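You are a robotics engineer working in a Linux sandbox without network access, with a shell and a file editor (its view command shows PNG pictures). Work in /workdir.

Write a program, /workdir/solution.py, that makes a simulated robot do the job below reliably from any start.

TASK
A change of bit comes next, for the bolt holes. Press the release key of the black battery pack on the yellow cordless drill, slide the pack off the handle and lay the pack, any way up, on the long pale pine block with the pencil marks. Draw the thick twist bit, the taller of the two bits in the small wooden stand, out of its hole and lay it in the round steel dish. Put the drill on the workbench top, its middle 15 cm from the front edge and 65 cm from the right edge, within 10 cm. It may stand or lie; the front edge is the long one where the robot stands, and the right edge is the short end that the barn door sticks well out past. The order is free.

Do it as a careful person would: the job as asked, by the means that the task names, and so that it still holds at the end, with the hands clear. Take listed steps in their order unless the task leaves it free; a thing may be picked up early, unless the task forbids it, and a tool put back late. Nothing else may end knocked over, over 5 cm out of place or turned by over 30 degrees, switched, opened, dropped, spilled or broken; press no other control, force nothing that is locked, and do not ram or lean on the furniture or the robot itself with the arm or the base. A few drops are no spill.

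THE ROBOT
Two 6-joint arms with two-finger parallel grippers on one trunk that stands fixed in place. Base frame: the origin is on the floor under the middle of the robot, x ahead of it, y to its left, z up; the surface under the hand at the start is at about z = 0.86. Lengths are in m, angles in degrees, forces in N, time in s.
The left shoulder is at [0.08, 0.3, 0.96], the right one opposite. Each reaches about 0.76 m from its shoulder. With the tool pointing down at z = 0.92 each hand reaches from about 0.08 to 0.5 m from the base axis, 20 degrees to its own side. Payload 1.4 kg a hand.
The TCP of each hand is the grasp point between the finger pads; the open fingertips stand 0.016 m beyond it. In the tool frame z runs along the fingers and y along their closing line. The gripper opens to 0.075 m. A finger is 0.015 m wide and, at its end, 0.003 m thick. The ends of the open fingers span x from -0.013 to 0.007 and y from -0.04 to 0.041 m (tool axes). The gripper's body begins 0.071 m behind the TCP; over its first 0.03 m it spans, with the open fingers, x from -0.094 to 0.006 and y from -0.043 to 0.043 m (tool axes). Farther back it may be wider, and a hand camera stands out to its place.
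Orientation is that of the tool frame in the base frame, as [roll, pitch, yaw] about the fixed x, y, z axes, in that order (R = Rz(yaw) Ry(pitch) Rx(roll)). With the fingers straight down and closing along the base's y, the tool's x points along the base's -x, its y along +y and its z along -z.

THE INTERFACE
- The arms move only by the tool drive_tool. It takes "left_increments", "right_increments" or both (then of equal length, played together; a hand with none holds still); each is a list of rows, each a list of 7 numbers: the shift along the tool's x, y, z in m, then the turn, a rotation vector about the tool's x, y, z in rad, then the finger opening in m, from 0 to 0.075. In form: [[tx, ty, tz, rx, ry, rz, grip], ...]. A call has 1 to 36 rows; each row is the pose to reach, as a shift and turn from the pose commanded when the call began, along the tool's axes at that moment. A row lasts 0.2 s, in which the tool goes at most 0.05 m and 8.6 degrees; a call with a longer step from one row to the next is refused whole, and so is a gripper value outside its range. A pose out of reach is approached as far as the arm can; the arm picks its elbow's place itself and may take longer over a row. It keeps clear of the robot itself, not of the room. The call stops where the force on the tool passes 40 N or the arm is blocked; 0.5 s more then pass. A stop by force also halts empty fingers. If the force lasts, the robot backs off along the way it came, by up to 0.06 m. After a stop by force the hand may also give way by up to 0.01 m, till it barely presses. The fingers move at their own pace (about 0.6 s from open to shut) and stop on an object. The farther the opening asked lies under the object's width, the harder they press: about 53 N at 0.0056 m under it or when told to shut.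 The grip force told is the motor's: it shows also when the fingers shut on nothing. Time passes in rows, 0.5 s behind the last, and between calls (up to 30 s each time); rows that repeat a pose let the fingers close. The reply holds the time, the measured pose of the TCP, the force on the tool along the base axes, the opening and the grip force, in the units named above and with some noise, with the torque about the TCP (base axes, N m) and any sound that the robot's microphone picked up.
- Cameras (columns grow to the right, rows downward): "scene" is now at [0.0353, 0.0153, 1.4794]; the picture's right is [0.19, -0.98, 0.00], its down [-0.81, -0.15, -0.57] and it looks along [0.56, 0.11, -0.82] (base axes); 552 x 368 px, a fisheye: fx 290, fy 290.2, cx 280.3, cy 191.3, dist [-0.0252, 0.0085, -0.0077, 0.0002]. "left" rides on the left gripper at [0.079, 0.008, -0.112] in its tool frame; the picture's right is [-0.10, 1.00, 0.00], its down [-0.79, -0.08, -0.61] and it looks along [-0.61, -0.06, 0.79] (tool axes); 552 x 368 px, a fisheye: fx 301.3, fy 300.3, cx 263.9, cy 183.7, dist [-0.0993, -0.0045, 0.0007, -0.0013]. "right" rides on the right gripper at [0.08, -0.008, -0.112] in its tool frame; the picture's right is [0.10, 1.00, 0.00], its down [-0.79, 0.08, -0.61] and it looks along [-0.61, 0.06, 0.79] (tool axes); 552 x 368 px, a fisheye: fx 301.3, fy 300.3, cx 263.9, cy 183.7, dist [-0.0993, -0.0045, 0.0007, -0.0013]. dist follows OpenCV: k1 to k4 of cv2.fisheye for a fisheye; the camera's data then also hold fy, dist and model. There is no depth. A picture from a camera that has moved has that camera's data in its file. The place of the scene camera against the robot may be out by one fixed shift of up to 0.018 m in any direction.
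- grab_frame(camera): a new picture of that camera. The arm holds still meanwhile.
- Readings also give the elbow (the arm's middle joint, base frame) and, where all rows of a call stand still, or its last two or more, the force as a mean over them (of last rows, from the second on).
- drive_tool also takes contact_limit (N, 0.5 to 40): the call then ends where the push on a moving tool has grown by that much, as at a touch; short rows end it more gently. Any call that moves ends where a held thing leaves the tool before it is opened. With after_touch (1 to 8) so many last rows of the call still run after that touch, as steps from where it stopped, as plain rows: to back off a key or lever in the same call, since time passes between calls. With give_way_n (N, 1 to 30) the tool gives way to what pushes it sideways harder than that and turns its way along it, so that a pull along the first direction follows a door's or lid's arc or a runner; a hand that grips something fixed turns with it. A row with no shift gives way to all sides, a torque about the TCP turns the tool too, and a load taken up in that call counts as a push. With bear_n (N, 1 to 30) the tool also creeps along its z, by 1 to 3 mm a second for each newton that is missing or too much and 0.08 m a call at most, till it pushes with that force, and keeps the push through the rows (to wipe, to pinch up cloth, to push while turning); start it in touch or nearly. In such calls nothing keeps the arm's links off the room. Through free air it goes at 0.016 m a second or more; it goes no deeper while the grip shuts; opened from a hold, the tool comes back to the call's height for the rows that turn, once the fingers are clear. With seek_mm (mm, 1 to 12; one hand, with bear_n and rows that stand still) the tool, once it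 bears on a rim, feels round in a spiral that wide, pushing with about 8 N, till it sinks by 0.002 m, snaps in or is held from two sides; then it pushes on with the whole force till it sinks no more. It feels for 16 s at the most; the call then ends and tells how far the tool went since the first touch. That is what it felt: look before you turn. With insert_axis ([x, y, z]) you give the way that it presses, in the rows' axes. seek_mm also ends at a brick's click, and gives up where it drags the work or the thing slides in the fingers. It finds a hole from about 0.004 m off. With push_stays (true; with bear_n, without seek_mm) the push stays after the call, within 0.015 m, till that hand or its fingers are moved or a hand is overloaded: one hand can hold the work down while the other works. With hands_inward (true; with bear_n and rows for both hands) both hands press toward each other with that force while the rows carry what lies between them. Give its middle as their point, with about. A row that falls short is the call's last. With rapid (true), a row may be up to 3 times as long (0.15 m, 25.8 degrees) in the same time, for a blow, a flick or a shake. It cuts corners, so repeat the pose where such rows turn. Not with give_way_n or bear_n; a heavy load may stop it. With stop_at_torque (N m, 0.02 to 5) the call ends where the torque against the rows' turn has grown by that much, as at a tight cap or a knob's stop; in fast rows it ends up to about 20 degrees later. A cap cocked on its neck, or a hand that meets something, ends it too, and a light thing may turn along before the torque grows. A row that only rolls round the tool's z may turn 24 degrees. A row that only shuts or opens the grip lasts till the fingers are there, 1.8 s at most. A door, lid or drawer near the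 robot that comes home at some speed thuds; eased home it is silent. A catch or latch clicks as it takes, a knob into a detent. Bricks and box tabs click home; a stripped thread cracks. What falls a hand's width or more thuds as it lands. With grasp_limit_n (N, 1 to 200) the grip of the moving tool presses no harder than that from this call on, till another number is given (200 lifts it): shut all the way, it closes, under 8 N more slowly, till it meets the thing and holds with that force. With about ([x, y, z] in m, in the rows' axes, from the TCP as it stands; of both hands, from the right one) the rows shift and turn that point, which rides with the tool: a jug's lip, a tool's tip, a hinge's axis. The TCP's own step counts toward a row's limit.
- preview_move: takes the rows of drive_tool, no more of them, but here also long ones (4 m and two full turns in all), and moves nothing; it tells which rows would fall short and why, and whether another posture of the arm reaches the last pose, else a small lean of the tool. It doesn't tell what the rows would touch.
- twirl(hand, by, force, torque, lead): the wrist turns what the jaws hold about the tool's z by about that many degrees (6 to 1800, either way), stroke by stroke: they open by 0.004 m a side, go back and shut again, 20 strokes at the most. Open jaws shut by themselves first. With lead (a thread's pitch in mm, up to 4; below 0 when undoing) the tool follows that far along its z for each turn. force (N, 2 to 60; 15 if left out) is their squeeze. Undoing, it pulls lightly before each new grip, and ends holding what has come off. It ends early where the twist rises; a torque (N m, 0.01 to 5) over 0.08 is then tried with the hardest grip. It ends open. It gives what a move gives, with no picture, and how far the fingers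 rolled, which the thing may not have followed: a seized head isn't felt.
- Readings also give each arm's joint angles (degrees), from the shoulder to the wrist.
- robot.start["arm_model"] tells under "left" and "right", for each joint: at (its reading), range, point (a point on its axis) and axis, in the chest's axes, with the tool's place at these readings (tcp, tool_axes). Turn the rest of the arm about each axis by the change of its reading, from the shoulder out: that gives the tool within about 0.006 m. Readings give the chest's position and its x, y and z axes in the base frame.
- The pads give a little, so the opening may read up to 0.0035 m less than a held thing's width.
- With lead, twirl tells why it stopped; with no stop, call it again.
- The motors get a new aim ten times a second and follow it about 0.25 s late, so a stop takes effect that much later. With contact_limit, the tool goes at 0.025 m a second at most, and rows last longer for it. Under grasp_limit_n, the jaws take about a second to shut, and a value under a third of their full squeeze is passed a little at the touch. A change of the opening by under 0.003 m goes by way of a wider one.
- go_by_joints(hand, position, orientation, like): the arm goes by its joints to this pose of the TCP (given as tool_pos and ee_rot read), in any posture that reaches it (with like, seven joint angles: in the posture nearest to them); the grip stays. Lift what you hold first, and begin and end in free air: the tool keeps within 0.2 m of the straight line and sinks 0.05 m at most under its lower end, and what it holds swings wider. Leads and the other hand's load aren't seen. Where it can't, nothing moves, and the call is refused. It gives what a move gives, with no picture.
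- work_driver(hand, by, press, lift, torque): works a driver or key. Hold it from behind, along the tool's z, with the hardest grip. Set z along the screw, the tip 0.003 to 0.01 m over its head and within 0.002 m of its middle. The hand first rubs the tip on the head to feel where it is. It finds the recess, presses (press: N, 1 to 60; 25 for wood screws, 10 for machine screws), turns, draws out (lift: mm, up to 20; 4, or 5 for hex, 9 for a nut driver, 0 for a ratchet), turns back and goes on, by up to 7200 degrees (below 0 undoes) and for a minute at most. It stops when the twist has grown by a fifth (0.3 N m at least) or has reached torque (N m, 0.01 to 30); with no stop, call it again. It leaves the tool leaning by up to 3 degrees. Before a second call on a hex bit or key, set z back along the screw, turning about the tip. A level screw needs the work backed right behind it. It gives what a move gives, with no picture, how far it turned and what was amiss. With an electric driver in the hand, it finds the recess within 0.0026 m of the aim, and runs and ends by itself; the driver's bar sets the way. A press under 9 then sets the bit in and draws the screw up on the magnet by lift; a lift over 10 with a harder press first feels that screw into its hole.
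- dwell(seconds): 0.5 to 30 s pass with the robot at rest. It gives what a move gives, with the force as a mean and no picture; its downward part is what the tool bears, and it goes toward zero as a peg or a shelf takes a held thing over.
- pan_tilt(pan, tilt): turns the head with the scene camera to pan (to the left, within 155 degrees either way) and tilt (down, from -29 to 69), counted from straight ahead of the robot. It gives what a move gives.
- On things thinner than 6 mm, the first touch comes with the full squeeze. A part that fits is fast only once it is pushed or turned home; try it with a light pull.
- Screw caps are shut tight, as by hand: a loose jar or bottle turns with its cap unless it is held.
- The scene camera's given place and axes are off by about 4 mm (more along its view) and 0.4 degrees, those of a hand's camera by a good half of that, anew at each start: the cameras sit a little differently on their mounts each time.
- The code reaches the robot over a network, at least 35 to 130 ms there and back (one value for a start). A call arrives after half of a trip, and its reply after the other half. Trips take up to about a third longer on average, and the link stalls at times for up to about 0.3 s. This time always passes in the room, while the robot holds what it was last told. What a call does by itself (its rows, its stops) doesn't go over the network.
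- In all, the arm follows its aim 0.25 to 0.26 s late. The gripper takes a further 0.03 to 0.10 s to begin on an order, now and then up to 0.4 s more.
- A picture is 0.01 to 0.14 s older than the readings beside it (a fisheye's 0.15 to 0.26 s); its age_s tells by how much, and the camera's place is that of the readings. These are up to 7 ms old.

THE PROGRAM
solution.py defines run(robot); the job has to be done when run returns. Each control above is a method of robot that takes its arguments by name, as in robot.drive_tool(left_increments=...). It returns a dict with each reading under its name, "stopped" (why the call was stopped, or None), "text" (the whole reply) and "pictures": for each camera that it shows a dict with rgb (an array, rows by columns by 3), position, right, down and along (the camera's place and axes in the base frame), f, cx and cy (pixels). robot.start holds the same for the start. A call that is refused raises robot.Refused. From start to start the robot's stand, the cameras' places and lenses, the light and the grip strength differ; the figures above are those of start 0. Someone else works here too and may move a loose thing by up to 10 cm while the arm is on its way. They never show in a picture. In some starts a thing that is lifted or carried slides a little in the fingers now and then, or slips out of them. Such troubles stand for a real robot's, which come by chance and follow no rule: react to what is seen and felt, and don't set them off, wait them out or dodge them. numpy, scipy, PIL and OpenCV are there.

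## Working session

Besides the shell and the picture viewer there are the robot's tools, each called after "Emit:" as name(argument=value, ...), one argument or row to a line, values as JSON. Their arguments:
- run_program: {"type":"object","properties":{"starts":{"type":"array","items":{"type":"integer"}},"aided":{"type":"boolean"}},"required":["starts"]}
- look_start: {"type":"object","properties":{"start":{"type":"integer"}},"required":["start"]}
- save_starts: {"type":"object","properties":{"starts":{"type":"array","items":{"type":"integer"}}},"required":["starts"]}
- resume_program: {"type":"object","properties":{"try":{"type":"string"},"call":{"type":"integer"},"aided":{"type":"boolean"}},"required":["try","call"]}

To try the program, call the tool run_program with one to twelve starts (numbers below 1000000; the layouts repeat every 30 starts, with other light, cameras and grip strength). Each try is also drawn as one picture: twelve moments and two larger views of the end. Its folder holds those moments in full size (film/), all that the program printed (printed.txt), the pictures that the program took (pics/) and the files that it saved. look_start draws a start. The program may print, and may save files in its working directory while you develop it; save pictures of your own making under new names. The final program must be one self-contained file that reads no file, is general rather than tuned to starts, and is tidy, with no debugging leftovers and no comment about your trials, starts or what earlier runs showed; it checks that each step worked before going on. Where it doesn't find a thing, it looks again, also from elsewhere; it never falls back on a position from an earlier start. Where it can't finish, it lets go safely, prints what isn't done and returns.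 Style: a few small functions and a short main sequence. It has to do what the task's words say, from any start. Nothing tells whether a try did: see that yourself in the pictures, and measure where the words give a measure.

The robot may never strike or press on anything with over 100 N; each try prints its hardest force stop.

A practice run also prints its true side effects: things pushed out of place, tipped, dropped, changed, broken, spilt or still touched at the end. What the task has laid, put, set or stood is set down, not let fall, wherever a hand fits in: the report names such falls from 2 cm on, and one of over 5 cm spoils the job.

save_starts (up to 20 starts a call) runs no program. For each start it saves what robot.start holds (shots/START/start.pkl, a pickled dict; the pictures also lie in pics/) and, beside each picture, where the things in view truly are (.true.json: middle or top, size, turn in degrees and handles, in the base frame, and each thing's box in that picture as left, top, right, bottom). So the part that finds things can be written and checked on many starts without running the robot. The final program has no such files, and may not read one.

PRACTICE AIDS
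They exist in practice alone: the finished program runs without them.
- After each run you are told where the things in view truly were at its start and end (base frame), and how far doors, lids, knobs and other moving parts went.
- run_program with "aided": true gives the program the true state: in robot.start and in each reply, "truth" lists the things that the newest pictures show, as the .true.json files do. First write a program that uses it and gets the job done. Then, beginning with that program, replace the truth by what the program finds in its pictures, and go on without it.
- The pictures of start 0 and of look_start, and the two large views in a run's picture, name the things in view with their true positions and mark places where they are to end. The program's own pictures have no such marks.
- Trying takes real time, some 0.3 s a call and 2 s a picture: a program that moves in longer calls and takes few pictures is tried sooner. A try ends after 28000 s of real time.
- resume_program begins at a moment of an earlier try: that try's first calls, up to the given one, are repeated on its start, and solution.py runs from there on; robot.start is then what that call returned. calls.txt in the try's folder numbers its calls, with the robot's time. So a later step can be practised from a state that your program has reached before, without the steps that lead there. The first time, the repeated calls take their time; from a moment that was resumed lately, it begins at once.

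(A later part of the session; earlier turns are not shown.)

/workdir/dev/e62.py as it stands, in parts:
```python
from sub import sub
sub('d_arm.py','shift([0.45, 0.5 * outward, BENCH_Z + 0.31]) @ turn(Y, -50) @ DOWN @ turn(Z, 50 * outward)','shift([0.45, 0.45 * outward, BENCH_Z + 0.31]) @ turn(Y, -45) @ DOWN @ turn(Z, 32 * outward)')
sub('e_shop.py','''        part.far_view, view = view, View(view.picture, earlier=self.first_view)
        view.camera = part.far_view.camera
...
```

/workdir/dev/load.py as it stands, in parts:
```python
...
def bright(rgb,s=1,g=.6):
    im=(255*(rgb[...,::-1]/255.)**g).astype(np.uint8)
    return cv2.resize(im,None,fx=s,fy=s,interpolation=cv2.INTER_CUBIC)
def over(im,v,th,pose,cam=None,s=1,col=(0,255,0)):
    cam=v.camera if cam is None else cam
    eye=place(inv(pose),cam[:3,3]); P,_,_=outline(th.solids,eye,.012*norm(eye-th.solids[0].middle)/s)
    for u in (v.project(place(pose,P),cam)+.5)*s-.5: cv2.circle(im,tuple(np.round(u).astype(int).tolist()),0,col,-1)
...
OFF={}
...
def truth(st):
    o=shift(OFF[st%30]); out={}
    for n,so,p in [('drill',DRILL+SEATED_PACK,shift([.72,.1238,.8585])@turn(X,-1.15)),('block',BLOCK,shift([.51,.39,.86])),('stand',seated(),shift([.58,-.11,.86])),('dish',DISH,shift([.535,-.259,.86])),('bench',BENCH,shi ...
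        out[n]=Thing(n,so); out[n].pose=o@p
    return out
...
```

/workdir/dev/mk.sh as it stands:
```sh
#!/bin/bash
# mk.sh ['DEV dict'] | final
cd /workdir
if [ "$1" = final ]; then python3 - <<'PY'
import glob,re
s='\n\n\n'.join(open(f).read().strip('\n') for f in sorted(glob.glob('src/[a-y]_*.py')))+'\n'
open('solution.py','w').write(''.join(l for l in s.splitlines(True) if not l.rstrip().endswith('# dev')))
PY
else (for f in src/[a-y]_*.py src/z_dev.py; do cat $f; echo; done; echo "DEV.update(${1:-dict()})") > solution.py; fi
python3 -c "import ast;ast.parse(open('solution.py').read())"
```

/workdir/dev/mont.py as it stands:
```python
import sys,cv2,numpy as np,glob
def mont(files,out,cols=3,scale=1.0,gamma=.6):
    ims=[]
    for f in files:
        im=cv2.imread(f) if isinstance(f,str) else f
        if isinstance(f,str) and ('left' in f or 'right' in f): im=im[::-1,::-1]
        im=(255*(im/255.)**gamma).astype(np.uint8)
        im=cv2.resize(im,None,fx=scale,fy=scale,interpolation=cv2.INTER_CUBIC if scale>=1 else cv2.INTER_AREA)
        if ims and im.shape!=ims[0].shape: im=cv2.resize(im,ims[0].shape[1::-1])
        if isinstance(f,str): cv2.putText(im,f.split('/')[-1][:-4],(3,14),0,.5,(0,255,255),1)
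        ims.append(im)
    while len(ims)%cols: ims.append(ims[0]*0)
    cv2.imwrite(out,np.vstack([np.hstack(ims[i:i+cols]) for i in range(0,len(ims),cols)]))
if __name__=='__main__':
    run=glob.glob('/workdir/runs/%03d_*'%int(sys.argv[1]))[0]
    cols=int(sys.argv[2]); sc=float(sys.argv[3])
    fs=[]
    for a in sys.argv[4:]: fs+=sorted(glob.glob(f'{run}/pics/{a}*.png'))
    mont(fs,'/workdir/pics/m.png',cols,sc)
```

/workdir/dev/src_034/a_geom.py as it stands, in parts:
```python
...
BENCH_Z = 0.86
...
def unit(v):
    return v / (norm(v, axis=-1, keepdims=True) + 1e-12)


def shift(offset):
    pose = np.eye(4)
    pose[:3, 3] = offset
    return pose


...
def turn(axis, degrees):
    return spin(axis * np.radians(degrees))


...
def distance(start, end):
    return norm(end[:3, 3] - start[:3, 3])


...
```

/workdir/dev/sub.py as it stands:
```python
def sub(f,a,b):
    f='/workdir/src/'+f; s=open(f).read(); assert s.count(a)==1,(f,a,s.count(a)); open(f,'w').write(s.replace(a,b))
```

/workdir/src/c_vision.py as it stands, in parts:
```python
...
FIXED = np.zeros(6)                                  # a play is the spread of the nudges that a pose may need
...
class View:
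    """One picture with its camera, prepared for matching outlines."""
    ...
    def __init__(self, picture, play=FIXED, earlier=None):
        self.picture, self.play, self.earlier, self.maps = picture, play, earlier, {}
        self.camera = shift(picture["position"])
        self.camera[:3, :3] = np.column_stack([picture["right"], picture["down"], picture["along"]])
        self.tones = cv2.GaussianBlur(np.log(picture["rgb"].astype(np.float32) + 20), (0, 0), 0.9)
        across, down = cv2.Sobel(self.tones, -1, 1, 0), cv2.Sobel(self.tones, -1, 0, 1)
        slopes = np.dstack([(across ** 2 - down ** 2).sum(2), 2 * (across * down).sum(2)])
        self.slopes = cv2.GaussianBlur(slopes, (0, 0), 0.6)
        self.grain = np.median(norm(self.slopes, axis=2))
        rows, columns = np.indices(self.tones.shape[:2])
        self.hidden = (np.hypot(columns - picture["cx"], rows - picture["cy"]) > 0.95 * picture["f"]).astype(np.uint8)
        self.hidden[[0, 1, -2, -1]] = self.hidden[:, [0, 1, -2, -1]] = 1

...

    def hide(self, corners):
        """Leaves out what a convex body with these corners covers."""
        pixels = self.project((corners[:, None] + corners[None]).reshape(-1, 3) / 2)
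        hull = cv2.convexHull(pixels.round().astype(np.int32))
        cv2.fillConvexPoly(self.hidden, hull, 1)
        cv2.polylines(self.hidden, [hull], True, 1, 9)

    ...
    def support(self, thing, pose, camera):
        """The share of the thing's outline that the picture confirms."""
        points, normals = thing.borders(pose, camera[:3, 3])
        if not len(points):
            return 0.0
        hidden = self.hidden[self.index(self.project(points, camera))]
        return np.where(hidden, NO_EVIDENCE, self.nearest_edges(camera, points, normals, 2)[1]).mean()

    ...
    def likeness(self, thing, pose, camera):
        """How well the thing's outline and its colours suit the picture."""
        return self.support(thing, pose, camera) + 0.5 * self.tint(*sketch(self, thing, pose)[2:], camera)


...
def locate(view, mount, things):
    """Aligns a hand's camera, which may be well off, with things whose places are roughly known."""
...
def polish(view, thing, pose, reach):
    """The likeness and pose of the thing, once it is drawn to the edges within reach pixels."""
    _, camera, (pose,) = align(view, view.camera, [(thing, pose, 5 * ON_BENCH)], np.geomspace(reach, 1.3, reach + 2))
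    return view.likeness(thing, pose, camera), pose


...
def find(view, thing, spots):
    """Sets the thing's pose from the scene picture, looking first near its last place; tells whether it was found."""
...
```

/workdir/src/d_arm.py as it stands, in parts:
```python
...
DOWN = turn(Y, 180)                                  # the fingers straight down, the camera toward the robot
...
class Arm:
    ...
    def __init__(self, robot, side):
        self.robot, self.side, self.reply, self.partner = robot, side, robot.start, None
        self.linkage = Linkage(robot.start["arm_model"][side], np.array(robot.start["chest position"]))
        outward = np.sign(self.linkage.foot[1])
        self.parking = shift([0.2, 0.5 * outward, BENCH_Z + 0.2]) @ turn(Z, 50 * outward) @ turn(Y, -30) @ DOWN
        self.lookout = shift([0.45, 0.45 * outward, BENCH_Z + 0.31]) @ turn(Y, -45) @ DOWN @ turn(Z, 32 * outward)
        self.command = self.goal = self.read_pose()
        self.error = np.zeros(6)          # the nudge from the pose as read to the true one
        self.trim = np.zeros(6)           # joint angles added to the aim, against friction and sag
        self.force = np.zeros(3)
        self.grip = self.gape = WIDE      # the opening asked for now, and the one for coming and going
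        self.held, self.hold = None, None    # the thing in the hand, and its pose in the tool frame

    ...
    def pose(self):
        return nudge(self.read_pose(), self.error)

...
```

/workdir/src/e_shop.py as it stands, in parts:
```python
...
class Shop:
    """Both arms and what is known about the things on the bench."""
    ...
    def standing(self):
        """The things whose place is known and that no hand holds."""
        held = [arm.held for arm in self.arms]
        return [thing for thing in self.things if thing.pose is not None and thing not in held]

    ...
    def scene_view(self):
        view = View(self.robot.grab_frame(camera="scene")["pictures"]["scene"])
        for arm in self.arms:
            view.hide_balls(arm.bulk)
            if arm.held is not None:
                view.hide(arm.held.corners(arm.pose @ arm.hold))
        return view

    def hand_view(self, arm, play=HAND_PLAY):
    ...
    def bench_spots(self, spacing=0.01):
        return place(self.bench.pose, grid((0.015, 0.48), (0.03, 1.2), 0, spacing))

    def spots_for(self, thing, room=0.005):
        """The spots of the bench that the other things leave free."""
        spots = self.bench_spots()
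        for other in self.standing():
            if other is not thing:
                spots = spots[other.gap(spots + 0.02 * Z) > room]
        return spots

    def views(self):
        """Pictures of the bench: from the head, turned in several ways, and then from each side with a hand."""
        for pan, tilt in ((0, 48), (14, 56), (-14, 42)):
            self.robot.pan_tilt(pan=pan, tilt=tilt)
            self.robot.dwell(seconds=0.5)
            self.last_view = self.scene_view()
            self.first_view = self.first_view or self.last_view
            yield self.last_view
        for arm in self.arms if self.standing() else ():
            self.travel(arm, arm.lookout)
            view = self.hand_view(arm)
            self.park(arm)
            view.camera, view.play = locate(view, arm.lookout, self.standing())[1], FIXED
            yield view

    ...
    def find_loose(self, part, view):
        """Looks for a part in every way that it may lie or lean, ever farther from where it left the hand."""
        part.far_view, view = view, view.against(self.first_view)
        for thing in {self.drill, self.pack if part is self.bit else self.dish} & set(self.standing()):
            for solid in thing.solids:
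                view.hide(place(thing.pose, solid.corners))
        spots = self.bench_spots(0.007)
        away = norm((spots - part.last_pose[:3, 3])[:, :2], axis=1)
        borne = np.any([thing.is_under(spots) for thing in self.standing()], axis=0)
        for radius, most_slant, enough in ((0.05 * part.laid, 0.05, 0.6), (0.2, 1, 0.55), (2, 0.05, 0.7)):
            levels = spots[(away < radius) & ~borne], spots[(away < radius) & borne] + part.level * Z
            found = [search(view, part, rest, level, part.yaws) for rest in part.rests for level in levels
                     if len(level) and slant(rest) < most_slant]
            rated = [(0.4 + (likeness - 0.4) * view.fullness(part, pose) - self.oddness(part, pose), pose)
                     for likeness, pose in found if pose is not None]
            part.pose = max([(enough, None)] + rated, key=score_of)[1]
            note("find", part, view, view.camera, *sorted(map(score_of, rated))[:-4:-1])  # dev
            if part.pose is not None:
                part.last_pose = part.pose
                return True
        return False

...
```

Emit:
run_program(
  starts=[15,16,28],
  aided=true,
)

```text
start 15: the program ran to its end; ended at 770 s after 345 calls; force stops 0; side effects: battery was dropped, not set down; picture: runs/036_start15/film.png
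truly, at the start (base frame, m): cordless drill middle [0.72, 0.125, 0.918], turned -180.0 degrees; black battery pack middle [0.72, 0.249, 0.924], turned -180.0 degrees; pine test block middle [0.51, 0.39, 0.879], turned -90.0 degrees; 3/8 inch twist bit middle [0.58, -0.062, 0.933], turned 180.0 degrees; steel parts dish middle [0.535, -0.259, 0.88], turned 180.0 degrees; workbench top top [0.695, 0.39, 0.86], turned -180.0 degrees; bit stand middle [0.58, -0.11, 0.877], turned -90.0 degrees; 1/8 inch pilot bit middle [0.58, -0.11, 0.915], turned 180.0 degrees; hex bolt middle [0.682, -0.288, 0.888], turned -163.0 degrees; hex bolt middle [0.702, -0.223, 0.866], turned -109.0 degrees; hex bolt middle [0.703, -0.171, 0.866], turned 83.0 degrees; hex bolt middle [0.702, -0.104, 0.866], turned -143.0 degrees; flat washer middle [0.778, -0.161, 0.861], turned -125.0 degrees; hex nut middle [0.774, -0.122, 0.864], turned -111.0 degrees; flat washer middle [0.804, -0.189, 0.861], turned -136.0 degrees; black battery pack release key middle [0.72, 0.227, 0.97], turned to -0.0 degrees (shut 0.0, open 9.0)
truly, at the end (base frame, m): cordless drill middle [0.539, 0.127, 0.918], turned 176.0 degrees; pine test block middle [0.51, 0.39, 0.879], turned -90.0 degrees; 3/8 inch twist bit middle [0.521, -0.273, 0.891], turned 63.0 degrees; steel parts dish middle [0.557, -0.265, 0.88], turned -175.0 degrees; workbench top top [0.695, 0.39, 0.86], turned -180.0 degrees
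truly, parts that move: black battery pack release key turns from 0 (shut) to 9 (open) degrees: -0 at the start, -0 to 9 on the way, 3.5 at the end; drill gear slider slides from 0 (shut) to 12 (open) mm: -0 at the start, -0 to -0 on the way, -0 at the end; drill clutch collar turns from 0 (shut) to 240 (open) degrees: 0 at the start, 0 to 0 on the way, 0 at the end; drill chuck turns from 0 (shut) to 360 (open) degrees: 0 at the start, 0 to 0 on the way, 0 at the end; chuck sleeve turns from 0 (shut) to 180 (open) degrees: 0 at the start, 0 to 0 on the way, 0 at the end; drill direction switch slides from -5 (shut) to 5 (open) mm: 5 at the start, 5 to 5 on the way, 5 at the end; drill trigger slides from 0 (shut) to 9 (open) mm: -0 at the start, -0 to -0 on the way, -0 at the end
Drop planned bit 0.175
Setback: dev drop
Setback: there is no safe way to pick up the thick bit
Drop planned pack 0.183
Setback: there is no safe way to lay the pack down
Setback: dev drop
Setback: there is no safe way to lay the pack down
Setback: there is no safe way to lay the pack down
Setback: there is no safe way to lay the pack down
Setback: there is no safe way to pick up the pack
Not done: the pack is not on the pine block

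start 16: the program ran to its end; ended at 712 s after 308 calls; force stops 0; side effects: battery was dropped, not set down; twist bit was dropped, not set down; 3/8 inch twist bit was let fall 13 cm into its place; picture: runs/036_start16/film.png
truly, at the start (base frame, m): cordless drill middle [0.67, 0.075, 0.918], turned -180.0 degrees; black battery pack middle [0.67, 0.199, 0.924], turned -180.0 degrees; pine test block middle [0.46, 0.34, 0.879], turned -90.0 degrees; 3/8 inch twist bit middle [0.53, -0.112, 0.933], turned 180.0 degrees; steel parts dish middle [0.485, -0.309, 0.88], turned 180.0 degrees; workbench top top [0.645, 0.34, 0.86], turned -180.0 degrees; bit stand middle [0.53, -0.16, 0.877], turned -90.0 degrees; 1/8 inch pilot bit middle [0.53, -0.16, 0.915], turned 180.0 degrees; black battery pack release key middle [0.67, 0.177, 0.97], turned to -0.0 degrees (shut 0.0, open 9.0); hex bolt middle [0.632, -0.338, 0.888], turned -163.0 degrees; drill trigger middle [0.67, 0.062, 0.935], slid to -0.0 (shut 0.0, open 0.009); drill direction switch middle [0.665, 0.039, 0.923], slid to 0.005 (shut -0.005, open 0.005); hex bolt middle [0.652, -0.273, 0.866], turned -109.0 degrees; hex bolt middle [0.653, -0.221, 0.866], turned 83.0 degrees; drill clutch collar middle [0.67, 0.003, 0.992], turned to 0.0 degrees (shut 0.0, open 240.0); hex bolt middle [0.652, -0.154, 0.866], turned -143.0 degrees
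truly, at the end (base frame, m): cordless drill middle [0.52, 0.068, 0.918], turned 167.0 degrees; black battery pack middle [0.503, 0.243, 0.897], turned -172.0 degrees; pine test block middle [0.459, 0.346, 0.879], turned -87.0 degrees; 3/8 inch twist bit middle [0.457, -0.117, 0.925], turned 179.0 degrees; steel parts dish middle [0.467, -0.315, 0.88], turned -177.0 degrees; workbench top top [0.645, 0.34, 0.86], turned -180.0 degrees
truly, parts that move: black battery pack release key turns from 0 (shut) to 9 (open) degrees: -0 at the start, -0 to 9.1 on the way, -0 at the end; drill trigger slides from 0 (shut) to 9 (open) mm: -0 at the start, -0 to -0 on the way, -0 at the end; drill direction switch slides from -5 (shut) to 5 (open) mm: 5 at the start, 5 to 5 on the way, 5 at the end; drill clutch collar turns from 0 (shut) to 240 (open) degrees: 0 at the start, 0 to 0 on the way, 0 at the end; drill gear slider slides from 0 (shut) to 12 (open) mm: -0 at the start, -0 to -0 on the way, -0 at the end; drill chuck turns from 0 (shut) to 360 (open) degrees: 0 at the start, 0 to 0 on the way, -0 at the end; chuck sleeve turns from 0 (shut) to 180 (open) degrees: 0 at the start, 0 to 0 on the way, 0 at the end
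Setback: dev drop
Setback: the thick bit is not where it was
Setback: the thick bit is not where it was
Setback: the thick bit is not where it was
Setback: the right hand did not get to its goal
Drop planned pack 0.162
Setback: dev drop
Setback: there is no safe way to pick up the pack
Setback: there is no safe way to pick up the pack
Setback: there is no safe way to pick up the pack
Setback: there is no safe way to pick up the pack
Not done: the thick bit is not in the dish; the pack is not on the pine block

start 28: the program ran to its end; ended at 902 s after 392 calls; force stops 0; side effects: twist bit was dropped, not set down; 3/8 inch twist bit was let fall 11 cm into its place; picture: runs/036_start28/film.png
truly, at the start (base frame, m): cordless drill middle [0.62, -0.025, 0.918], turned -180.0 degrees; black battery pack middle [0.62, 0.099, 0.924], turned -180.0 degrees; pine test block middle [0.41, 0.24, 0.879], turned -90.0 degrees; 3/8 inch twist bit middle [0.48, -0.212, 0.933], turned 180.0 degrees; steel parts dish middle [0.435, -0.409, 0.88], turned 180.0 degrees; workbench top top [0.595, 0.24, 0.86], turned -180.0 degrees; bit stand middle [0.48, -0.26, 0.877], turned -90.0 degrees; 9/16 inch spanner middle [0.665, 0.395, 0.864], turned -172.0 degrees; hex bolt middle [0.603, -0.321, 0.866], turned 83.0 degrees; hex bolt middle [0.602, -0.254, 0.866], turned -143.0 degrees; hex bolt middle [0.582, -0.438, 0.888], turned -163.0 degrees; hex nut middle [0.651, -0.344, 0.864], turned -134.0 degrees; lag screw middle [0.718, 0.327, 0.866], turned -93.0 degrees; drill gear slider middle [0.62, -0.133, 0.916], slid to -0.0 (shut 0.0, open 0.012); lag screw middle [0.718, 0.297, 0.866], turned -91.0 degrees; hex nut middle [0.668, -0.369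, 0.864], turned -157.0 degrees
truly, at the end (base frame, m): cordless drill middle [0.466, -0.053, 0.918], turned 160.0 degrees; black battery pack middle [0.356, 0.136, 0.887], turned 161.0 degrees; pine test block middle [0.41, 0.244, 0.879], turned -91.0 degrees; 3/8 inch twist bit middle [0.34, -0.162, 0.865], turned -111.0 degrees; steel parts dish middle [0.435, -0.409, 0.88], turned 180.0 degrees; workbench top top [0.595, 0.24, 0.86], turned -180.0 degrees; 1/8 inch pilot bit middle [0.478, -0.26, 0.915], turned -179.0 degrees; bit stand middle [0.478, -0.26, 0.877], turned -89.0 degrees; safety goggles middle [0.42, 0.84, 0.897], turned -80.0 degrees; hex bolt middle [0.582, -0.438, 0.888], turned -163.0 degrees
truly, parts that move: drill gear slider slides from 0 (shut) to 12 (open) mm: -0 at the start, -0 to -0 on the way, -0 at the end; drill clutch collar turns from 0 (shut) to 240 (open) degrees: 0 at the start, 0 to 0 on the way, 0 at the end; black battery pack release key turns from 0 (shut) to 9 (open) degrees: -0 at the start, -0 to 9 on the way, -0 at the end; drill chuck turns from 0 (shut) to 360 (open) degrees: 0 at the start, 0 to 0 on the way, -0 at the end; chuck sleeve turns from 0 (shut) to 180 (open) degrees: 0 at the start, 0 to 0 on the way, 0 at the end; drill direction switch slides from -5 (shut) to 5 (open) mm: 5 at the start, 5 to 5 on the way, 5 at the end; drill trigger slides from 0 (shut) to 9 (open) mm: -0 at the start, -0 to -0 on the way, -0 at the end
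Setback: dev drop
Setback: the thick bit is not where it was
Setback: the thick bit is not where it was
Setback: the dish was not found
Setback: the thick bit is not where it was
Drop planned pack 0.193
Setback: dev drop
Setback: the pack is not where it was
Setback: the left hand missed its grip on the pack
Setback: there is no safe way to lay the pack down
Setback: the left hand missed its grip on the pack
Not done: the thick bit is not in the dish; the pack is not on the pine block
```

```bash
cd /workdir; f(){ sed 's/  */ /g; s/\b0\.\([0-9]\)/.\1/g; s/\[ /[/g' | cut -c1-90; }; for s in 15 16 28; do echo == $s; grep "find \(pine\|dish\)" runs/036_start$s/trace.txt | sed 's/find //; s/pine block/B/; s/\[ *0\. *0\. */[/' | f | sed 's/^\[[0-9]*\] //' | tr '\n' ';' | cut -c1-900; echo; done; grep -n "^best\|Setback\|track pine" runs/036_start15/trace.txt | f | tail -16
```

```text
== 15
B [.878 -.304 .86 ] [96.] .70;dish [.525 -.233 .86 ] [1.] .84;B [.882 -.294 .86 ] [93.] .82;dish [.527 -.225 .86 ] [3.] .76;B [.881 -.295 .86 ] [92.] .76;dish [.524 -.231 .86 ] [-1.] .81;B [.884 -.288 .86 ] [84.] .70;dish [.551 -.217 .86 ] [0.] .78;B [.879 -.3 .86 ] [91.] .82;dish [.544 -.251 .86 ] [2.] .83;B [.822 -.231 .86 ] [82.] .66;dish [.522 -.213 .86 ] [-2.] .74;B [.821 -.231 .86 ] [86.] .75;dish [.523 -.211 .86 ] [-2.] .78;B [.856 -.269 .86 ] [88.] .70;dish [.539 -.217 .86 ] [-1.] .73;B [.846 -.292 .86 ] [70.] .56;dish [.538 -.235 .86 ] [3.] .76;B [.84 -.248 .86 ] [88.] .74;dish [.531 -.225 .86 ] [1.] .78;

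== 16
B [.833 -.066 .86 ] [119.] .61;dish [.474 -.305 .86 ] [2.] .86;B [.765 -.449 .86 ] [178.] .64;dish [.478 -.298 .86 ] [-1.] .81;B [.765 -.453 .86 ] [1.] .62;dish [.477 -.298 .86 ] [0.] .82;B [.766 -.449 .86 ] [-1.] .62;dish [.478 -.298 .86 ] [-1.] .83;B [.765 -.454 .86 ] [-1.] .58;dish [.479 -.303 .86 ] [-1.] .81;B [.765 -.453 .86 ] [-1.] .58;dish [.482 -.294 .86 ] [-1.] .79;B [.461 .335 .86 ] [1.] .69;dish [.522 -.42 .86 ] [-2.] .70;B [.852 -.369 .86 ] [90.] .61;dish [.518 -.436 .86 ] [-1.] .70;B [.78 -.478 .86 ] [15.] .52;dish [.575 -.209 .86 ] [0.] .69;B [.852 -.368 .86 ] [90.] .62;dish [.575 -.203 .86 ] [2.] .66;B [.778 -.467 .86 ] [2.] .52;dish [.482 -.306 .86 ] [-0.] .78;B [.78 -.466 .86 ] [9.] .50;dish [.482 -.309 .86 ] [-1.] .76;

== 28
B [.806 -.205 .86 ] [90.] .63;dish [.639 -.502 .86 ] [1.] .59;B [.805 -.21 .86 ] [90.] .65;dish [.664 -.505 .86 ] [0.] .59;B [.807 -.207 .86 ] [90.] .65;dish [.665 -.505 .86 ] [0.] .60;B [.805 -.202 .86 ] [89.] .65;dish .50;dish .50;B [.802 -.27 .86 ] [88.] .63;dish [.645 -.498 .86 ] [2.] .59;B [.803 -.205 .86 ] [90.] .63;dish [.662 -.495 .86 ] [2.] .60;B [.423 .245 .86 ] [-3.] .63;dish .50;dish [.714 .212 .86 ] [-2.] .56;B [.423 .251 .86 ] [-3.] .61;dish .50;dish [.717 .197 .86 ] [-2.] .58;B [.733 .472 .86 ] [82.] .54;dish .50;dish [.72 .207 .86 ] [-2.] .59;B [.789 -.455 .86 ] [88.] .52;dish [.611 -.524 .86 ] [0.] .63;B [.767 -.427 .86 ] [86.] .54;dish [.607 -.495 .86 ] [1.] .61;B [.726 .475 .86 ] [84.] .55;dish [.611 -.516 .86 ] [1.] .62;

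185:best lay the pack down 25.9
189:Setback: dev drop
208:best pick up the pack 11.4
221:best lay the pack down -inf
222:Setback: there is no safe way to lay the pack down
223:best lay the pack down 25.2
242:best pick up the pack 11.9
254:best lay the pack down -inf
255:Setback: there is no safe way to lay the pack down
256:best lay the pack down 24.5
275:best pick up the pack 11.9
288:best lay the pack down -inf
289:Setback: there is no safe way to lay the pack down
290:best lay the pack down 24.8
323:best pick up the pack -inf
324:Setback: there is no safe way to pick up the pack
```

```bash
cd /workdir/dev && cat > t61.py <<'EOF'
from load import *
import load
load.note=lambda *a,**k:None
use_bench=int(sys.argv[1]); ims=[]
for st in (15,16,28):
    L=pickle.load(open(f'/workdir/runs/036_start{st}/log.pkl','rb'))
    class R: start=L[0]
    reps=[(e['kw']['camera'],e['rep'],L[i-1]['rep']) for i,e in enumerate(L) if i and e.get('call')=='grab_frame' and e['kw']['camera']!='scene'][:2]
    T=truth(st)
    for side,rep,prev in reps:
        row=[]
        for miss in ('block','drill','dish','stand'):
            s=Shop(R); a=getattr(s,side); a.reply=prev; a.partner.reply=prev
            for n in T: getattr(s,n).pose=T[n].pose
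            th=getattr(s,miss); th.pose=None
            R.dwell=lambda **k:prev; R.grab_frame=lambda **k:rep
            v=s.hand_view(a)
            step,v.camera,_=locate(v,a.pose,s.standing()+[s.bench]*use_bench); v.play=FIXED
            find(v,th,s.spots_for(th))
            row.append(f"{miss} {np.degrees(step[3:]).round().astype(int)} "+('none' if th.pose is None else f"{distance(th.pose,T[miss].pose)*1000:.0f}mm L{v.likeness(th,th.pose,v.camera):.2f} S{v.support(th,th.pose,v.camera):.2f}"))
        im=bright(v.picture['rgb'])
        for n in T: over(im,v,T[n],T[n].pose)
        ims.append(cv2.resize(im[::-1,::-1],None,fx=.7,fy=.7,interpolation=cv2.INTER_AREA))
        print(st,side,' | '.join(' '.join(r.split()) for r in row))
if use_bench: cv2.imwrite('/workdir/pics/m.png',np.vstack([np.hstack(ims[0::2]),np.hstack(ims[1::2])]))
EOF
(python3 t61.py 0 > /tmp/a0 2>&1 & python3 t61.py 1 > /tmp/a1 2>&1; wait); cat /tmp/a0; echo; cat /tmp/a1
```

```text
/workdir/src/c_vision.py:88: RuntimeWarning: Mean of empty slice.
  return self.maps[reach][(direction, *self.index(self.project(points)))].mean(-1)
numpy/_core/_methods.py:136: RuntimeWarning: invalid value encountered in divide
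  ret = um.true_divide(
/workdir/src/c_vision.py:152: RuntimeWarning: Mean of empty slice.
  return self.colours[(colours, *self.index(self.project(inner, camera)))].mean(-1)
15 left block [ 3 -4 -1] 819mm L0.70 S0.35 | drill [ 3 -3 -1] 2mm L0.74 S0.44 | dish [ 4 -4 -1] 18mm L0.86 S0.47 | stand [ 3 -3 -1] 43mm L0.64 S0.40
15 right block [-1 0 1] 621mm L0.70 S0.40 | drill [0 0 0] 11mm L0.78 S0.42 | dish [-1 0 -2] none | stand [-1 1 -2] 7mm L0.72 S0.41
16 left block [ 2 0 -3] none | drill [ 1 -1 -3] 4mm L0.77 S0.44 | dish [ 2 -1 -3] 21mm L0.80 S0.42 | stand [ 2 0 -3] 270mm L0.59 S0.28
16 right block [-1 -1 2] 563mm L0.73 S0.44 | drill [-1 -1 1] 17mm L0.78 S0.41 | dish [-1 -1 0] none | stand [-1 0 0] 8mm L0.74 S0.43
28 left block [-2 -2 0] 595mm L0.66 S0.43 | drill [ 1 0 -1] 18mm L0.64 S0.32 | dish [-1 -1 1] 220mm L0.60 S0.30 | stand [-2 -1 1] none
28 right block [-3 0 2] 626mm L1.00 S0.67 | drill [-3 2 2] 5mm L0.67 S0.33 | dish [-3 0 3] 14mm L0.73 S0.36 | stand [-3 0 2] 199mm L0.61 S0.29

/workdir/src/c_vision.py:88: RuntimeWarning: Mean of empty slice.
  return self.maps[reach][(direction, *self.index(self.project(points)))].mean(-1)
numpy/_core/_methods.py:136: RuntimeWarning: invalid value encountered in divide
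  ret = um.true_divide(
/workdir/src/c_vision.py:152: RuntimeWarning: Mean of empty slice.
  return self.colours[(colours, *self.index(self.project(inner, camera)))].mean(-1)
15 left block [ 3 -3 -1] 791mm L0.71 S0.37 | drill [ 3 -4 -2] 3mm L0.74 S0.44 | dish [ 3 -4 -2] 17mm L0.86 S0.47 | stand [ 3 -3 -1] 49mm L0.63 S0.39
15 right block [0 1 0] 631mm L0.69 S0.37 | drill [0 1 1] 10mm L0.76 S0.41 | dish [ 0 0 -1] 576mm L0.70 S0.27 | stand [-1 1 0] 7mm L0.77 S0.46
16 left block [ 2 0 -2] 542mm L0.64 S0.32 | drill [ 2 0 -3] 3mm L0.77 S0.45 | dish [ 2 -1 -3] 17mm L0.84 S0.45 | stand [ 2 0 -2] 269mm L0.58 S0.27
16 right block [-1 0 1] 600mm L0.74 S0.48 | drill [-1 0 1] 20mm L0.76 S0.42 | dish [-1 0 0] none | stand [-1 0 1] 8mm L0.75 S0.45
28 left block [-2 0 -2] 627mm L0.65 S0.48 | drill [-2 0 -1] 40mm L0.75 S0.38 | dish [-2 1 -2] 203mm L0.59 S0.28 | stand [-2 -1 1] none
28 right block [-3 1 3] 621mm L0.99 S0.66 | drill [-3 1 3] 12mm L0.71 S0.34 | dish [-3 0 2] 19mm L0.74 S0.37 | stand [-3 1 2] 154mm L0.63 S0.28
```

View /workdir/pics/m.png

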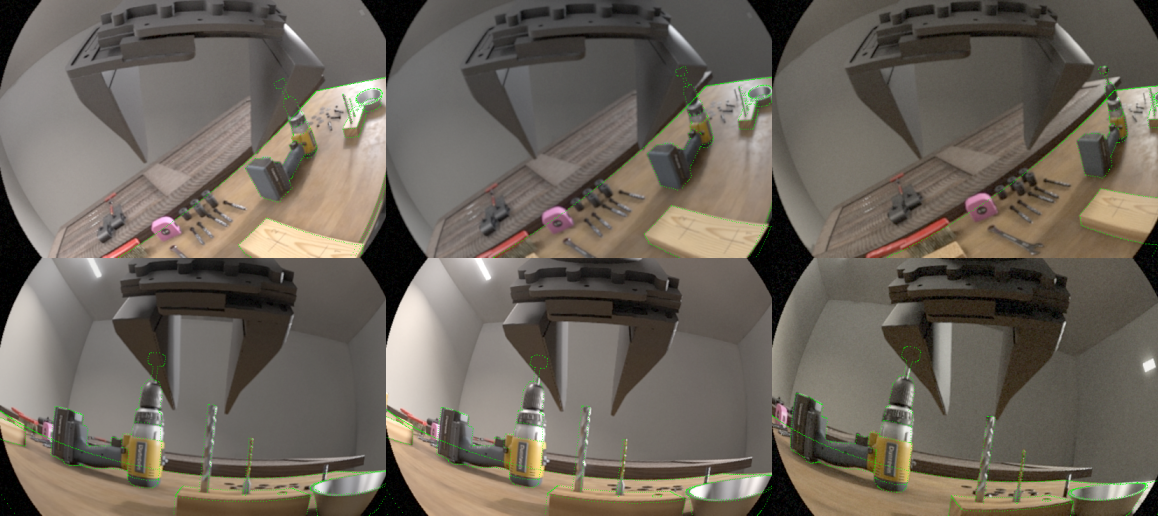

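```bash
cd /workdir/dev && cat > t61.py <<'EOF'
from load import *
import load,warnings; warnings.simplefilter('ignore')
load.note=lambda *a,**k:None
flat=float(sys.argv[1])
for st in (0,5,7):
    L=pickle.load(open(f'/workdir/runs/035_start{st}/log.pkl','rb'))
    class R: start=L[0]
    reps=[(e['kw']['camera'],e['rep'],L[i-1]['rep']) for i,e in enumerate(L) if i and e.get('call')=='grab_frame' and e['kw']['camera']!='scene'][:2]
    T=truth(st)
    for side,rep,prev in reps:
        row=[]
        for miss in ('block','drill','dish','stand'):
            s=Shop(R); a=getattr(s,side); a.reply=prev; a.partner.reply=prev
            for n in T: getattr(s,n).pose=T[n].pose
            th=getattr(s,miss); th.pose=None
            R.dwell=lambda **k:prev; R.grab_frame=lambda **k:rep
            v=s.hand_view(a)
            step,v.camera,_=locate(v,a.pose,s.standing()+[s.bench]); v.play=FIXED
            sp=s.spots_for(th); sp=sp[unit(v.camera[:3,3]-sp)[:,2]>flat]
            find(v,th,sp)
            row.append(f"{miss} "+('none' if th.pose is None else f"{distance(th.pose,T[miss].pose)*1000:.0f}mm L{v.likeness(th,th.pose,v.camera):.2f} S{v.support(th,th.pose,v.camera):.2f}"))
        print(st,side,' | '.join(' '.join(r.split()) for r in row))
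EOF
(python3 t61.py 0 > /tmp/a0 2>&1 & python3 t61.py 0.47 > /tmp/a1 2>&1; wait); cat /tmp/a0; echo; cat /tmp/a1
```

```text
0 left block 411mm L0.71 S0.47 | drill 2mm L0.60 S0.37 | dish 18mm L0.74 S0.43 | stand 322mm L0.62 S0.31
0 right block 6mm L1.05 S0.64 | drill none | dish 2mm L0.98 S0.63 | stand 498mm L0.65 S0.29
5 left block 695mm L0.74 S0.45 | drill none | dish 12mm L0.86 S0.49 | stand 285mm L0.65 S0.27
5 right block 6mm L1.18 S0.74 | drill 6mm L0.58 S0.34 | dish 1mm L0.90 S0.50 | stand 1mm L0.77 S0.46
7 left block 706mm L0.72 S0.45 | drill none | dish 15mm L0.87 S0.49 | stand 315mm L0.69 S0.34
7 right block 5mm L1.21 S0.76 | drill 25mm L0.57 S0.34 | dish 1mm L0.96 S0.61 | stand 269mm L0.76 S0.43

0 left block 411mm L0.71 S0.47 | drill 2mm L0.60 S0.37 | dish 419mm L0.53 S0.28 | stand none
0 right block 897mm L0.65 S0.52 | drill none | dish 2mm L0.98 S0.63 | stand 3mm L0.63 S0.36
5 left block 351mm L0.54 S0.31 | drill none | dish none | stand 603mm L0.59 S0.30
5 right block none | drill 5mm L0.58 S0.34 | dish 2mm L0.90 S0.50 | stand 1mm L0.77 S0.47
7 left block 450mm L0.63 S0.43 | drill 1mm L0.56 S0.33 | dish none | stand 178mm L0.67 S0.36
7 right block none | drill 8mm L0.56 S0.31 | dish 1mm L0.96 S0.61 | stand 1mm L0.71 S0.41
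```

```bash
cd /workdir/dev && cat > t62.py <<'EOF'
from load import *
import load,warnings; warnings.simplefilter('ignore')
out=[]
load.note=lambda k,t,v,c,*a,**kw:out.append(f"{a[0]:.2f}" if a else '-')
for st in (0,5,7):
    L=pickle.load(open(f'/workdir/runs/035_start{st}/log.pkl','rb'))
    class R: start=L[0]
    reps=[(e['kw']['camera'],e['rep'],L[i-1]['rep']) for i,e in enumerate(L) if i and e.get('call')=='grab_frame']
    T=truth(st)
    for side,rep,prev in reps[-3:]:
        s=Shop(R); s.left.reply=s.right.reply=prev
        for n in T: getattr(s,n).pose=T[n].pose
        s.first_view=View(reps[0][1]['pictures']['scene'])
        R.dwell=lambda **k:prev; R.grab_frame=lambda **k:rep
        if side=='scene': v=s.scene_view()
        else:
            a=getattr(s,side); v=s.hand_view(a); step,v.camera,_=locate(v,a.pose,s.standing()); v.play=FIXED
        part=getattr(s,sys.argv[1]); part.last_pose=shift(OFF[st]+([.52,-.17,1] if part is s.bit else [.52,.3,1]))
        out.clear(); t=time.time(); s.find_loose(part,v)
        print(st,side,out,None if part.pose is None else (part.pose[:3,3]-OFF[st]).round(2),round(time.time()-t))
EOF
(python3 t62.py bit > /tmp/a0 2>&1 & python3 t62.py pack > /tmp/a1 2>&1; wait); cat /tmp/a0; echo; cat /tmp/a1
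```

```text
0 scene ['-', '0.48', '0.47'] None 6
0 left ['-', '0.84'] [ 0.5 -0.2  0.9] 18
0 right ['-', '0.77'] [ 0.59 -0.23  0.9 ] 9
5 scene ['-', '0.62'] [ 0.55 -0.19  0.86] 4
5 left ['-', '1.04'] [ 0.59 -0.13  0.93] 11
5 right ['-', '0.68'] [ 0.53 -0.09  0.86] 11
7 scene ['-', '0.46', '0.42'] None 5
7 left ['-', '0.87'] [ 0.6  -0.12  0.91] 9
7 right ['-', '0.71'] [ 0.53 -0.24  0.89] 9

0 scene ['-', '0.44', '0.70'] [0.86 0.35 0.92] 16
0 left ['-', '0.41', '0.60'] None 28
0 right ['-', '0.42', '0.44'] None 24
5 scene ['-', '0.34', '0.61'] None 13
5 left ['-', '0.43', '0.72'] [ 0.7  -0.56  0.92] 24
5 right ['-', '0.43', '0.47'] None 24
7 scene ['-', '0.43', '0.65'] None 10
7 left ['-', '0.38', '0.64'] None 18
7 right ['-', '0.45', '0.45'] None 14
```

```bash
cd /workdir/dev && cat > e63.py <<'EOF'
from sub import sub
sub('d_arm.py','shift([0.45, 0.45 * outward, BENCH_Z + 0.31]) @ turn(Y, -45) @ DOWN @ turn(Z, 32 * outward)','shift([0.42, 0.5 * outward, BENCH_Z + 0.31]) @ turn(Y, -50) @ DOWN @ turn(Z, 48 * outward)')
sub('e_shop.py','''            view.camera, view.play = locate(view, arm.lookout, self.standing())[1], FIXED
''','''            view.camera = locate(view, arm.lookout, self.standing())[1]
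            view.play, view.doubt = FIXED, 0.27
''')
sub('e_shop.py','''        spots = self.bench_spots(0.007)
''','''        spots = view.seen_steeply(self.bench_spots(0.007))
''')
sub('c_vision.py','''        self.camera = shift(picture["position"])
''','''        self.doubt = 0.0                  # what is taken off the likeness of anything that is searched for
        self.camera = shift(picture["position"])
''')
sub('c_vision.py','''    return view.likeness(thing, pose, camera), pose
''','''    return view.likeness(thing, pose, camera) - view.doubt, pose
''')
sub('c_vision.py','''    def hide(self, corners):
''','''    def seen_steeply(self, spots):
        return spots[unit(self.camera[:3, 3] - spots)[:, 2] > 0.47]

    def hide(self, corners):
''')
EOF
python3 e63.py; cd ..; for s in 15 16 28; do echo == $s;  grep -o " B\[[^]]*\]\|find thick bit \[.*" runs/036_start$s/trace.txt | sed 's/  */ /g; s/\b0\.\([0-9]\)/.\1/g' | grep -B1 -m3 find| grep -v '^--'; grep -o " P\[[^]]*\]\|find pack \[.*" runs/036_start$s/trace.txt | sed 's/  */ /g; s/\b0\.\([0-9]\)/.\1/g' | grep -B1 -m2 find | grep -v '^--'; done
```

```text
== 15
 B[520 -176 888 118 69]
find thick bit [ .613 -.116 .916] [35. 2. 6.] .84 .82 .81
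find thick bit [ .536 -.187 .893] [57. 85. 85.] .88 .88 .86
 B[521 -273 891 63 111]
find thick bit [ .518 -.219 .865] [ 35. 106. 106.] .70
 P[414 255 916 155 1]
find pack [.42 .264 .916] [ 0. 0. 149.] .79 .79 .62
 P[404 265 917 153 2]
find pack [.418 .284 .916] [ 0. 0. -7.] .80 .80 .67
== 16
 B[458 -117 925 179 1]
find thick bit [ .462 -.233 .904] [ 44. 84. 100.] .87 .83 .80
find thick bit [ .582 -.185 .916] [35. 3. 10.] .86 .83 .68
find thick bit [ .59 -.214 .901] [54. 11. 20.] .84 .82 .81
 P[503 243 897 -172 90]
find pack [ .801 -.514 .928] [67. 73. 73.] .77 .73 .73
find pack [ .774 -.504 .962] [ 13. -11. 95.] .78 .78 .77
== 28
 B[340 -162 865 -110 90]
find thick bit [ .525 -.208 .916] [35. 6. 18.] .84 .67 .66
find thick bit [ .524 -.208 .916] [35. 6. 20.] .85 .68 .66
find thick bit [ .525 -.21 .916] [35. 6. 17.] .85 .68 .65
 P[415 138 887 173 89]
find pack [.43 .163 .91 ] [-7. 75. 9.] .66 .65 .62
find pack [.434 .143 .89 ] [71. 66. 66.] .58 .58 .47
```

```bash
cd /workdir && dev/mk.sh "dict(blind=['dish','pine block','thick bit'],bit=[(.2,.26)])"
```

```text
(no output)
```

Emit:
run_program(
  starts=[18,19,29],
  aided=true,
)

```text
start 18: the program ran to its end; ended at 525 s after 242 calls; force stops 0; side effects: none; picture: runs/037_start18/film.png
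truly, at the start (base frame, m): cordless drill middle [0.72, 0.125, 0.918], turned -180.0 degrees; black battery pack middle [0.72, 0.249, 0.924], turned -180.0 degrees; pine test block middle [0.51, 0.39, 0.879], turned -90.0 degrees; 3/8 inch twist bit middle [0.58, -0.062, 0.933], turned 180.0 degrees; steel parts dish middle [0.535, -0.259, 0.88], turned 180.0 degrees; workbench top top [0.695, 0.39, 0.86], turned -180.0 degrees; 1/8 inch pilot bit middle [0.58, -0.11, 0.915], turned 180.0 degrees; bit stand middle [0.58, -0.11, 0.877], turned -90.0 degrees; hex bolt middle [0.682, -0.288, 0.888], turned -163.0 degrees; hex bolt middle [0.702, -0.223, 0.866], turned -109.0 degrees; hex bolt middle [0.703, -0.171, 0.866], turned 83.0 degrees; hex nut middle [0.738, -0.282, 0.864], turned 180.0 degrees; hex bolt middle [0.702, -0.104, 0.866], turned -143.0 degrees; hex nut middle [0.751, -0.194, 0.864], turned -134.0 degrees; hex nut middle [0.768, -0.219, 0.864], turned -157.0 degrees; flat washer middle [0.778, -0.161, 0.861], turned -125.0 degrees
truly, at the end (base frame, m): cordless drill middle [0.556, 0.113, 0.918], turned 176.0 degrees; black battery pack middle [0.564, 0.237, 0.924], turned 176.0 degrees; pine test block middle [0.51, 0.39, 0.879], turned -90.0 degrees; 3/8 inch twist bit middle [0.537, -0.255, 0.891], turned 171.0 degrees; steel parts dish middle [0.535, -0.258, 0.88], turned -180.0 degrees; workbench top top [0.695, 0.39, 0.86], turned -180.0 degrees
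truly, parts that move: black battery pack release key turns from 0 (shut) to 9 (open) degrees: -0 at the start, -0 to -0 on the way, -0 at the end; drill clutch collar turns from 0 (shut) to 240 (open) degrees: 0 at the start, 0 to 0 on the way, 0 at the end; chuck sleeve turns from 0 (shut) to 180 (open) degrees: 0 at the start, 0 to 0 on the way, 0 at the end; drill trigger slides from 0 (shut) to 9 (open) mm: -0 at the start, -0 to -0 on the way, -0 at the end; drill gear slider slides from 0 (shut) to 12 (open) mm: -0 at the start, -0 to -0 on the way, -0 at the end; drill chuck turns from 0 (shut) to 360 (open) degrees: 0 at the start, 0 to 0 on the way, 0 at the end; drill direction switch slides from -5 (shut) to 5 (open) mm: 5 at the start, 5 to 5 on the way, 5 at the end
Drop planned bit 0.232
Setback: dev drop
Setback: the pine block was not found
Setback: the pine block was not found
Setback: the pine block was not found
Setback: the pine block was not found
Setback: the pine block was not found
Not done: the pack is not on the pine block

start 19: the program ran to its end; ended at 883 s after 392 calls; force stops 2, the hardest at 40 N; side effects: twist bit was dropped, not set down; 3/8 inch twist bit was let fall 10 cm into its place; picture: runs/037_start19/film.png
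truly, at the start (base frame, m): cordless drill middle [0.67, 0.075, 0.918], turned -180.0 degrees; black battery pack middle [0.67, 0.199, 0.924], turned -180.0 degrees; pine test block middle [0.46, 0.34, 0.879], turned -90.0 degrees; 3/8 inch twist bit middle [0.53, -0.112, 0.933], turned 180.0 degrees; steel parts dish middle [0.485, -0.309, 0.88], turned 180.0 degrees; workbench top top [0.645, 0.34, 0.86], turned -180.0 degrees; bit stand middle [0.53, -0.16, 0.877], turned -90.0 degrees; 1/8 inch pilot bit middle [0.53, -0.16, 0.915], turned 180.0 degrees; black battery pack release key middle [0.67, 0.177, 0.97], turned to -0.0 degrees (shut 0.0, open 9.0); drill trigger middle [0.67, 0.062, 0.935], slid to -0.0 (shut 0.0, open 0.009); hex bolt middle [0.632, -0.338, 0.888], turned -163.0 degrees; drill direction switch middle [0.665, 0.039, 0.923], slid to 0.005 (shut -0.005, open 0.005); hex bolt middle [0.652, -0.273, 0.866], turned -109.0 degrees; hex bolt middle [0.653, -0.221, 0.866], turned 83.0 degrees; drill clutch collar middle [0.67, 0.003, 0.992], turned to 0.0 degrees (shut 0.0, open 240.0); hex bolt middle [0.652, -0.154, 0.866], turned -143.0 degrees
truly, at the end (base frame, m): cordless drill middle [0.52, 0.072, 0.918], turned 169.0 degrees; black battery pack middle [0.451, 0.344, 0.954], turned 166.0 degrees; pine test block middle [0.46, 0.34, 0.879], turned -90.0 degrees; 3/8 inch twist bit middle [0.504, -0.296, 0.888], turned -24.0 degrees; steel parts dish middle [0.487, -0.313, 0.88], turned 178.0 degrees; workbench top top [0.645, 0.34, 0.86], turned -180.0 degrees; black battery pack release key middle [0.445, 0.321, 0.999], turned to -0.0 degrees (shut 0.0, open 9.0)
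truly, parts that move: black battery pack release key turns from 0 (shut) to 9 (open) degrees: -0 at the start, -0 to 9 on the way, -0 at the end; drill trigger slides from 0 (shut) to 9 (open) mm: -0 at the start, -0 to -0 on the way, -0 at the end; drill direction switch slides from -5 (shut) to 5 (open) mm: 5 at the start, 5 to 5 on the way, 5 at the end; drill clutch collar turns from 0 (shut) to 240 (open) degrees: 0 at the start, 0 to 0 on the way, 0 at the end; drill gear slider slides from 0 (shut) to 12 (open) mm: -0 at the start, -0 to -0 on the way, -0 at the end; drill chuck turns from 0 (shut) to 360 (open) degrees: 0 at the start, 0 to 0 on the way, -0 at the end; chuck sleeve turns from 0 (shut) to 180 (open) degrees: 0 at the start, 0 to 0 on the way, 0 at the end
Drop planned bit 0.252
Setback: dev drop
Setback: the thick bit is not where it was
Setback: stopped in row 2 (right hand): the force on the tool passed its limit at 40 N (the readings are from after the stop); the commanded pose is now the measured one
Setback: stopped in row 1 (right hand): the force on the tool passed its limit at 40 N (the readings are from after the stop); the commanded pose is now the measured one
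Setback: the right hand missed its grip on the thick bit
Setback: the pine block was not found
Setback: the pine block was not found
Setback: the pine block was not found
Setback: the pine block was not found
Not done: the thick bit is not in the dish; the pack is not on the pine block

start 29: the program ran to its end; ended at 897 s after 397 calls; force stops 0; side effects: none; picture: runs/037_start29/film.png
truly, at the start (base frame, m): cordless drill middle [0.62, -0.025, 0.918], turned -180.0 degrees; black battery pack middle [0.62, 0.099, 0.924], turned -180.0 degrees; pine test block middle [0.41, 0.24, 0.879], turned -90.0 degrees; 3/8 inch twist bit middle [0.48, -0.212, 0.933], turned 180.0 degrees; steel parts dish middle [0.435, -0.409, 0.88], turned 180.0 degrees; workbench top top [0.595, 0.24, 0.86], turned -180.0 degrees; bit stand middle [0.48, -0.26, 0.877], turned -90.0 degrees; 9/16 inch spanner middle [0.665, 0.395, 0.864], turned -172.0 degrees; hex bolt middle [0.603, -0.321, 0.866], turned 83.0 degrees; hex bolt middle [0.602, -0.254, 0.866], turned -143.0 degrees; hex bolt middle [0.602, -0.373, 0.866], turned -109.0 degrees; hex bolt middle [0.582, -0.438, 0.888], turned -163.0 degrees; hex nut middle [0.651, -0.344, 0.864], turned -134.0 degrees; drill gear slider middle [0.62, -0.133, 0.916], slid to -0.0 (shut 0.0, open 0.012); lag screw middle [0.718, 0.327, 0.866], turned -93.0 degrees; lag screw middle [0.718, 0.297, 0.866], turned -91.0 degrees
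truly, at the end (base frame, m): cordless drill middle [0.458, -0.052, 0.918], turned 167.0 degrees; black battery pack middle [0.417, 0.224, 0.954], turned 169.0 degrees; pine test block middle [0.41, 0.24, 0.879], turned -90.0 degrees; 3/8 inch twist bit middle [0.571, -0.217, 0.865], turned 30.0 degrees; steel parts dish middle [0.435, -0.409, 0.88], turned 180.0 degrees; workbench top top [0.595, 0.24, 0.86], turned -180.0 degrees; black battery pack release key middle [0.413, 0.201, 0.999], turned to -0.0 degrees (shut 0.0, open 9.0); 1/8 inch pilot bit middle [0.478, -0.261, 0.915], turned -178.0 degrees; bit stand middle [0.478, -0.261, 0.877], turned -89.0 degrees; safety goggles middle [0.42, 0.84, 0.897], turned -80.0 degrees; hex bolt middle [0.582, -0.438, 0.888], turned -163.0 degrees; chuck sleeve middle [0.442, -0.123, 1.031], turned to 0.0 degrees (shut 0.0, open 180.0); drill chuck middle [0.442, -0.123, 1.03], turned to -0.0 degrees (shut 0.0, open 360.0); 35 mm Forstner bit middle [0.442, -0.122, 1.074], turned 167.0 degrees; drill clutch collar middle [0.442, -0.123, 0.991], turned to 0.0 degrees (shut 0.0, open 240.0)
truly, parts that move: drill gear slider slides from 0 (shut) to 12 (open) mm: -0 at the start, -0 to -0 on the way, -0 at the end; black battery pack release key turns from 0 (shut) to 9 (open) degrees: -0 at the start, -0 to 9 on the way, -0 at the end; drill clutch collar turns from 0 (shut) to 240 (open) degrees: 0 at the start, 0 to 0 on the way, 0 at the end; chuck sleeve turns from 0 (shut) to 180 (open) degrees: 0 at the start, 0 to 0 on the way, 0 at the end; drill trigger slides from 0 (shut) to 9 (open) mm: -0 at the start, -0 to -0 on the way, -0 at the end; drill chuck turns from 0 (shut) to 360 (open) degrees: 0 at the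 start, 0 to 0 on the way, -0 at the end; drill direction switch slides from -5 (shut) to 5 (open) mm: 5 at the start, 5 to 5 on the way, 5 at the end
Drop planned bit 0.233
Setback: dev drop
Setback: the thick bit is not where it was
Setback: the thick bit is not where it was
Setback: there is no safe way to pick up the thick bit
Setback: there is no safe way to pick up the thick bit
Setback: the pine block was not found
Setback: the pine block was not found
Not done: the thick bit is not in the dish; the pack is not on the pine block
```

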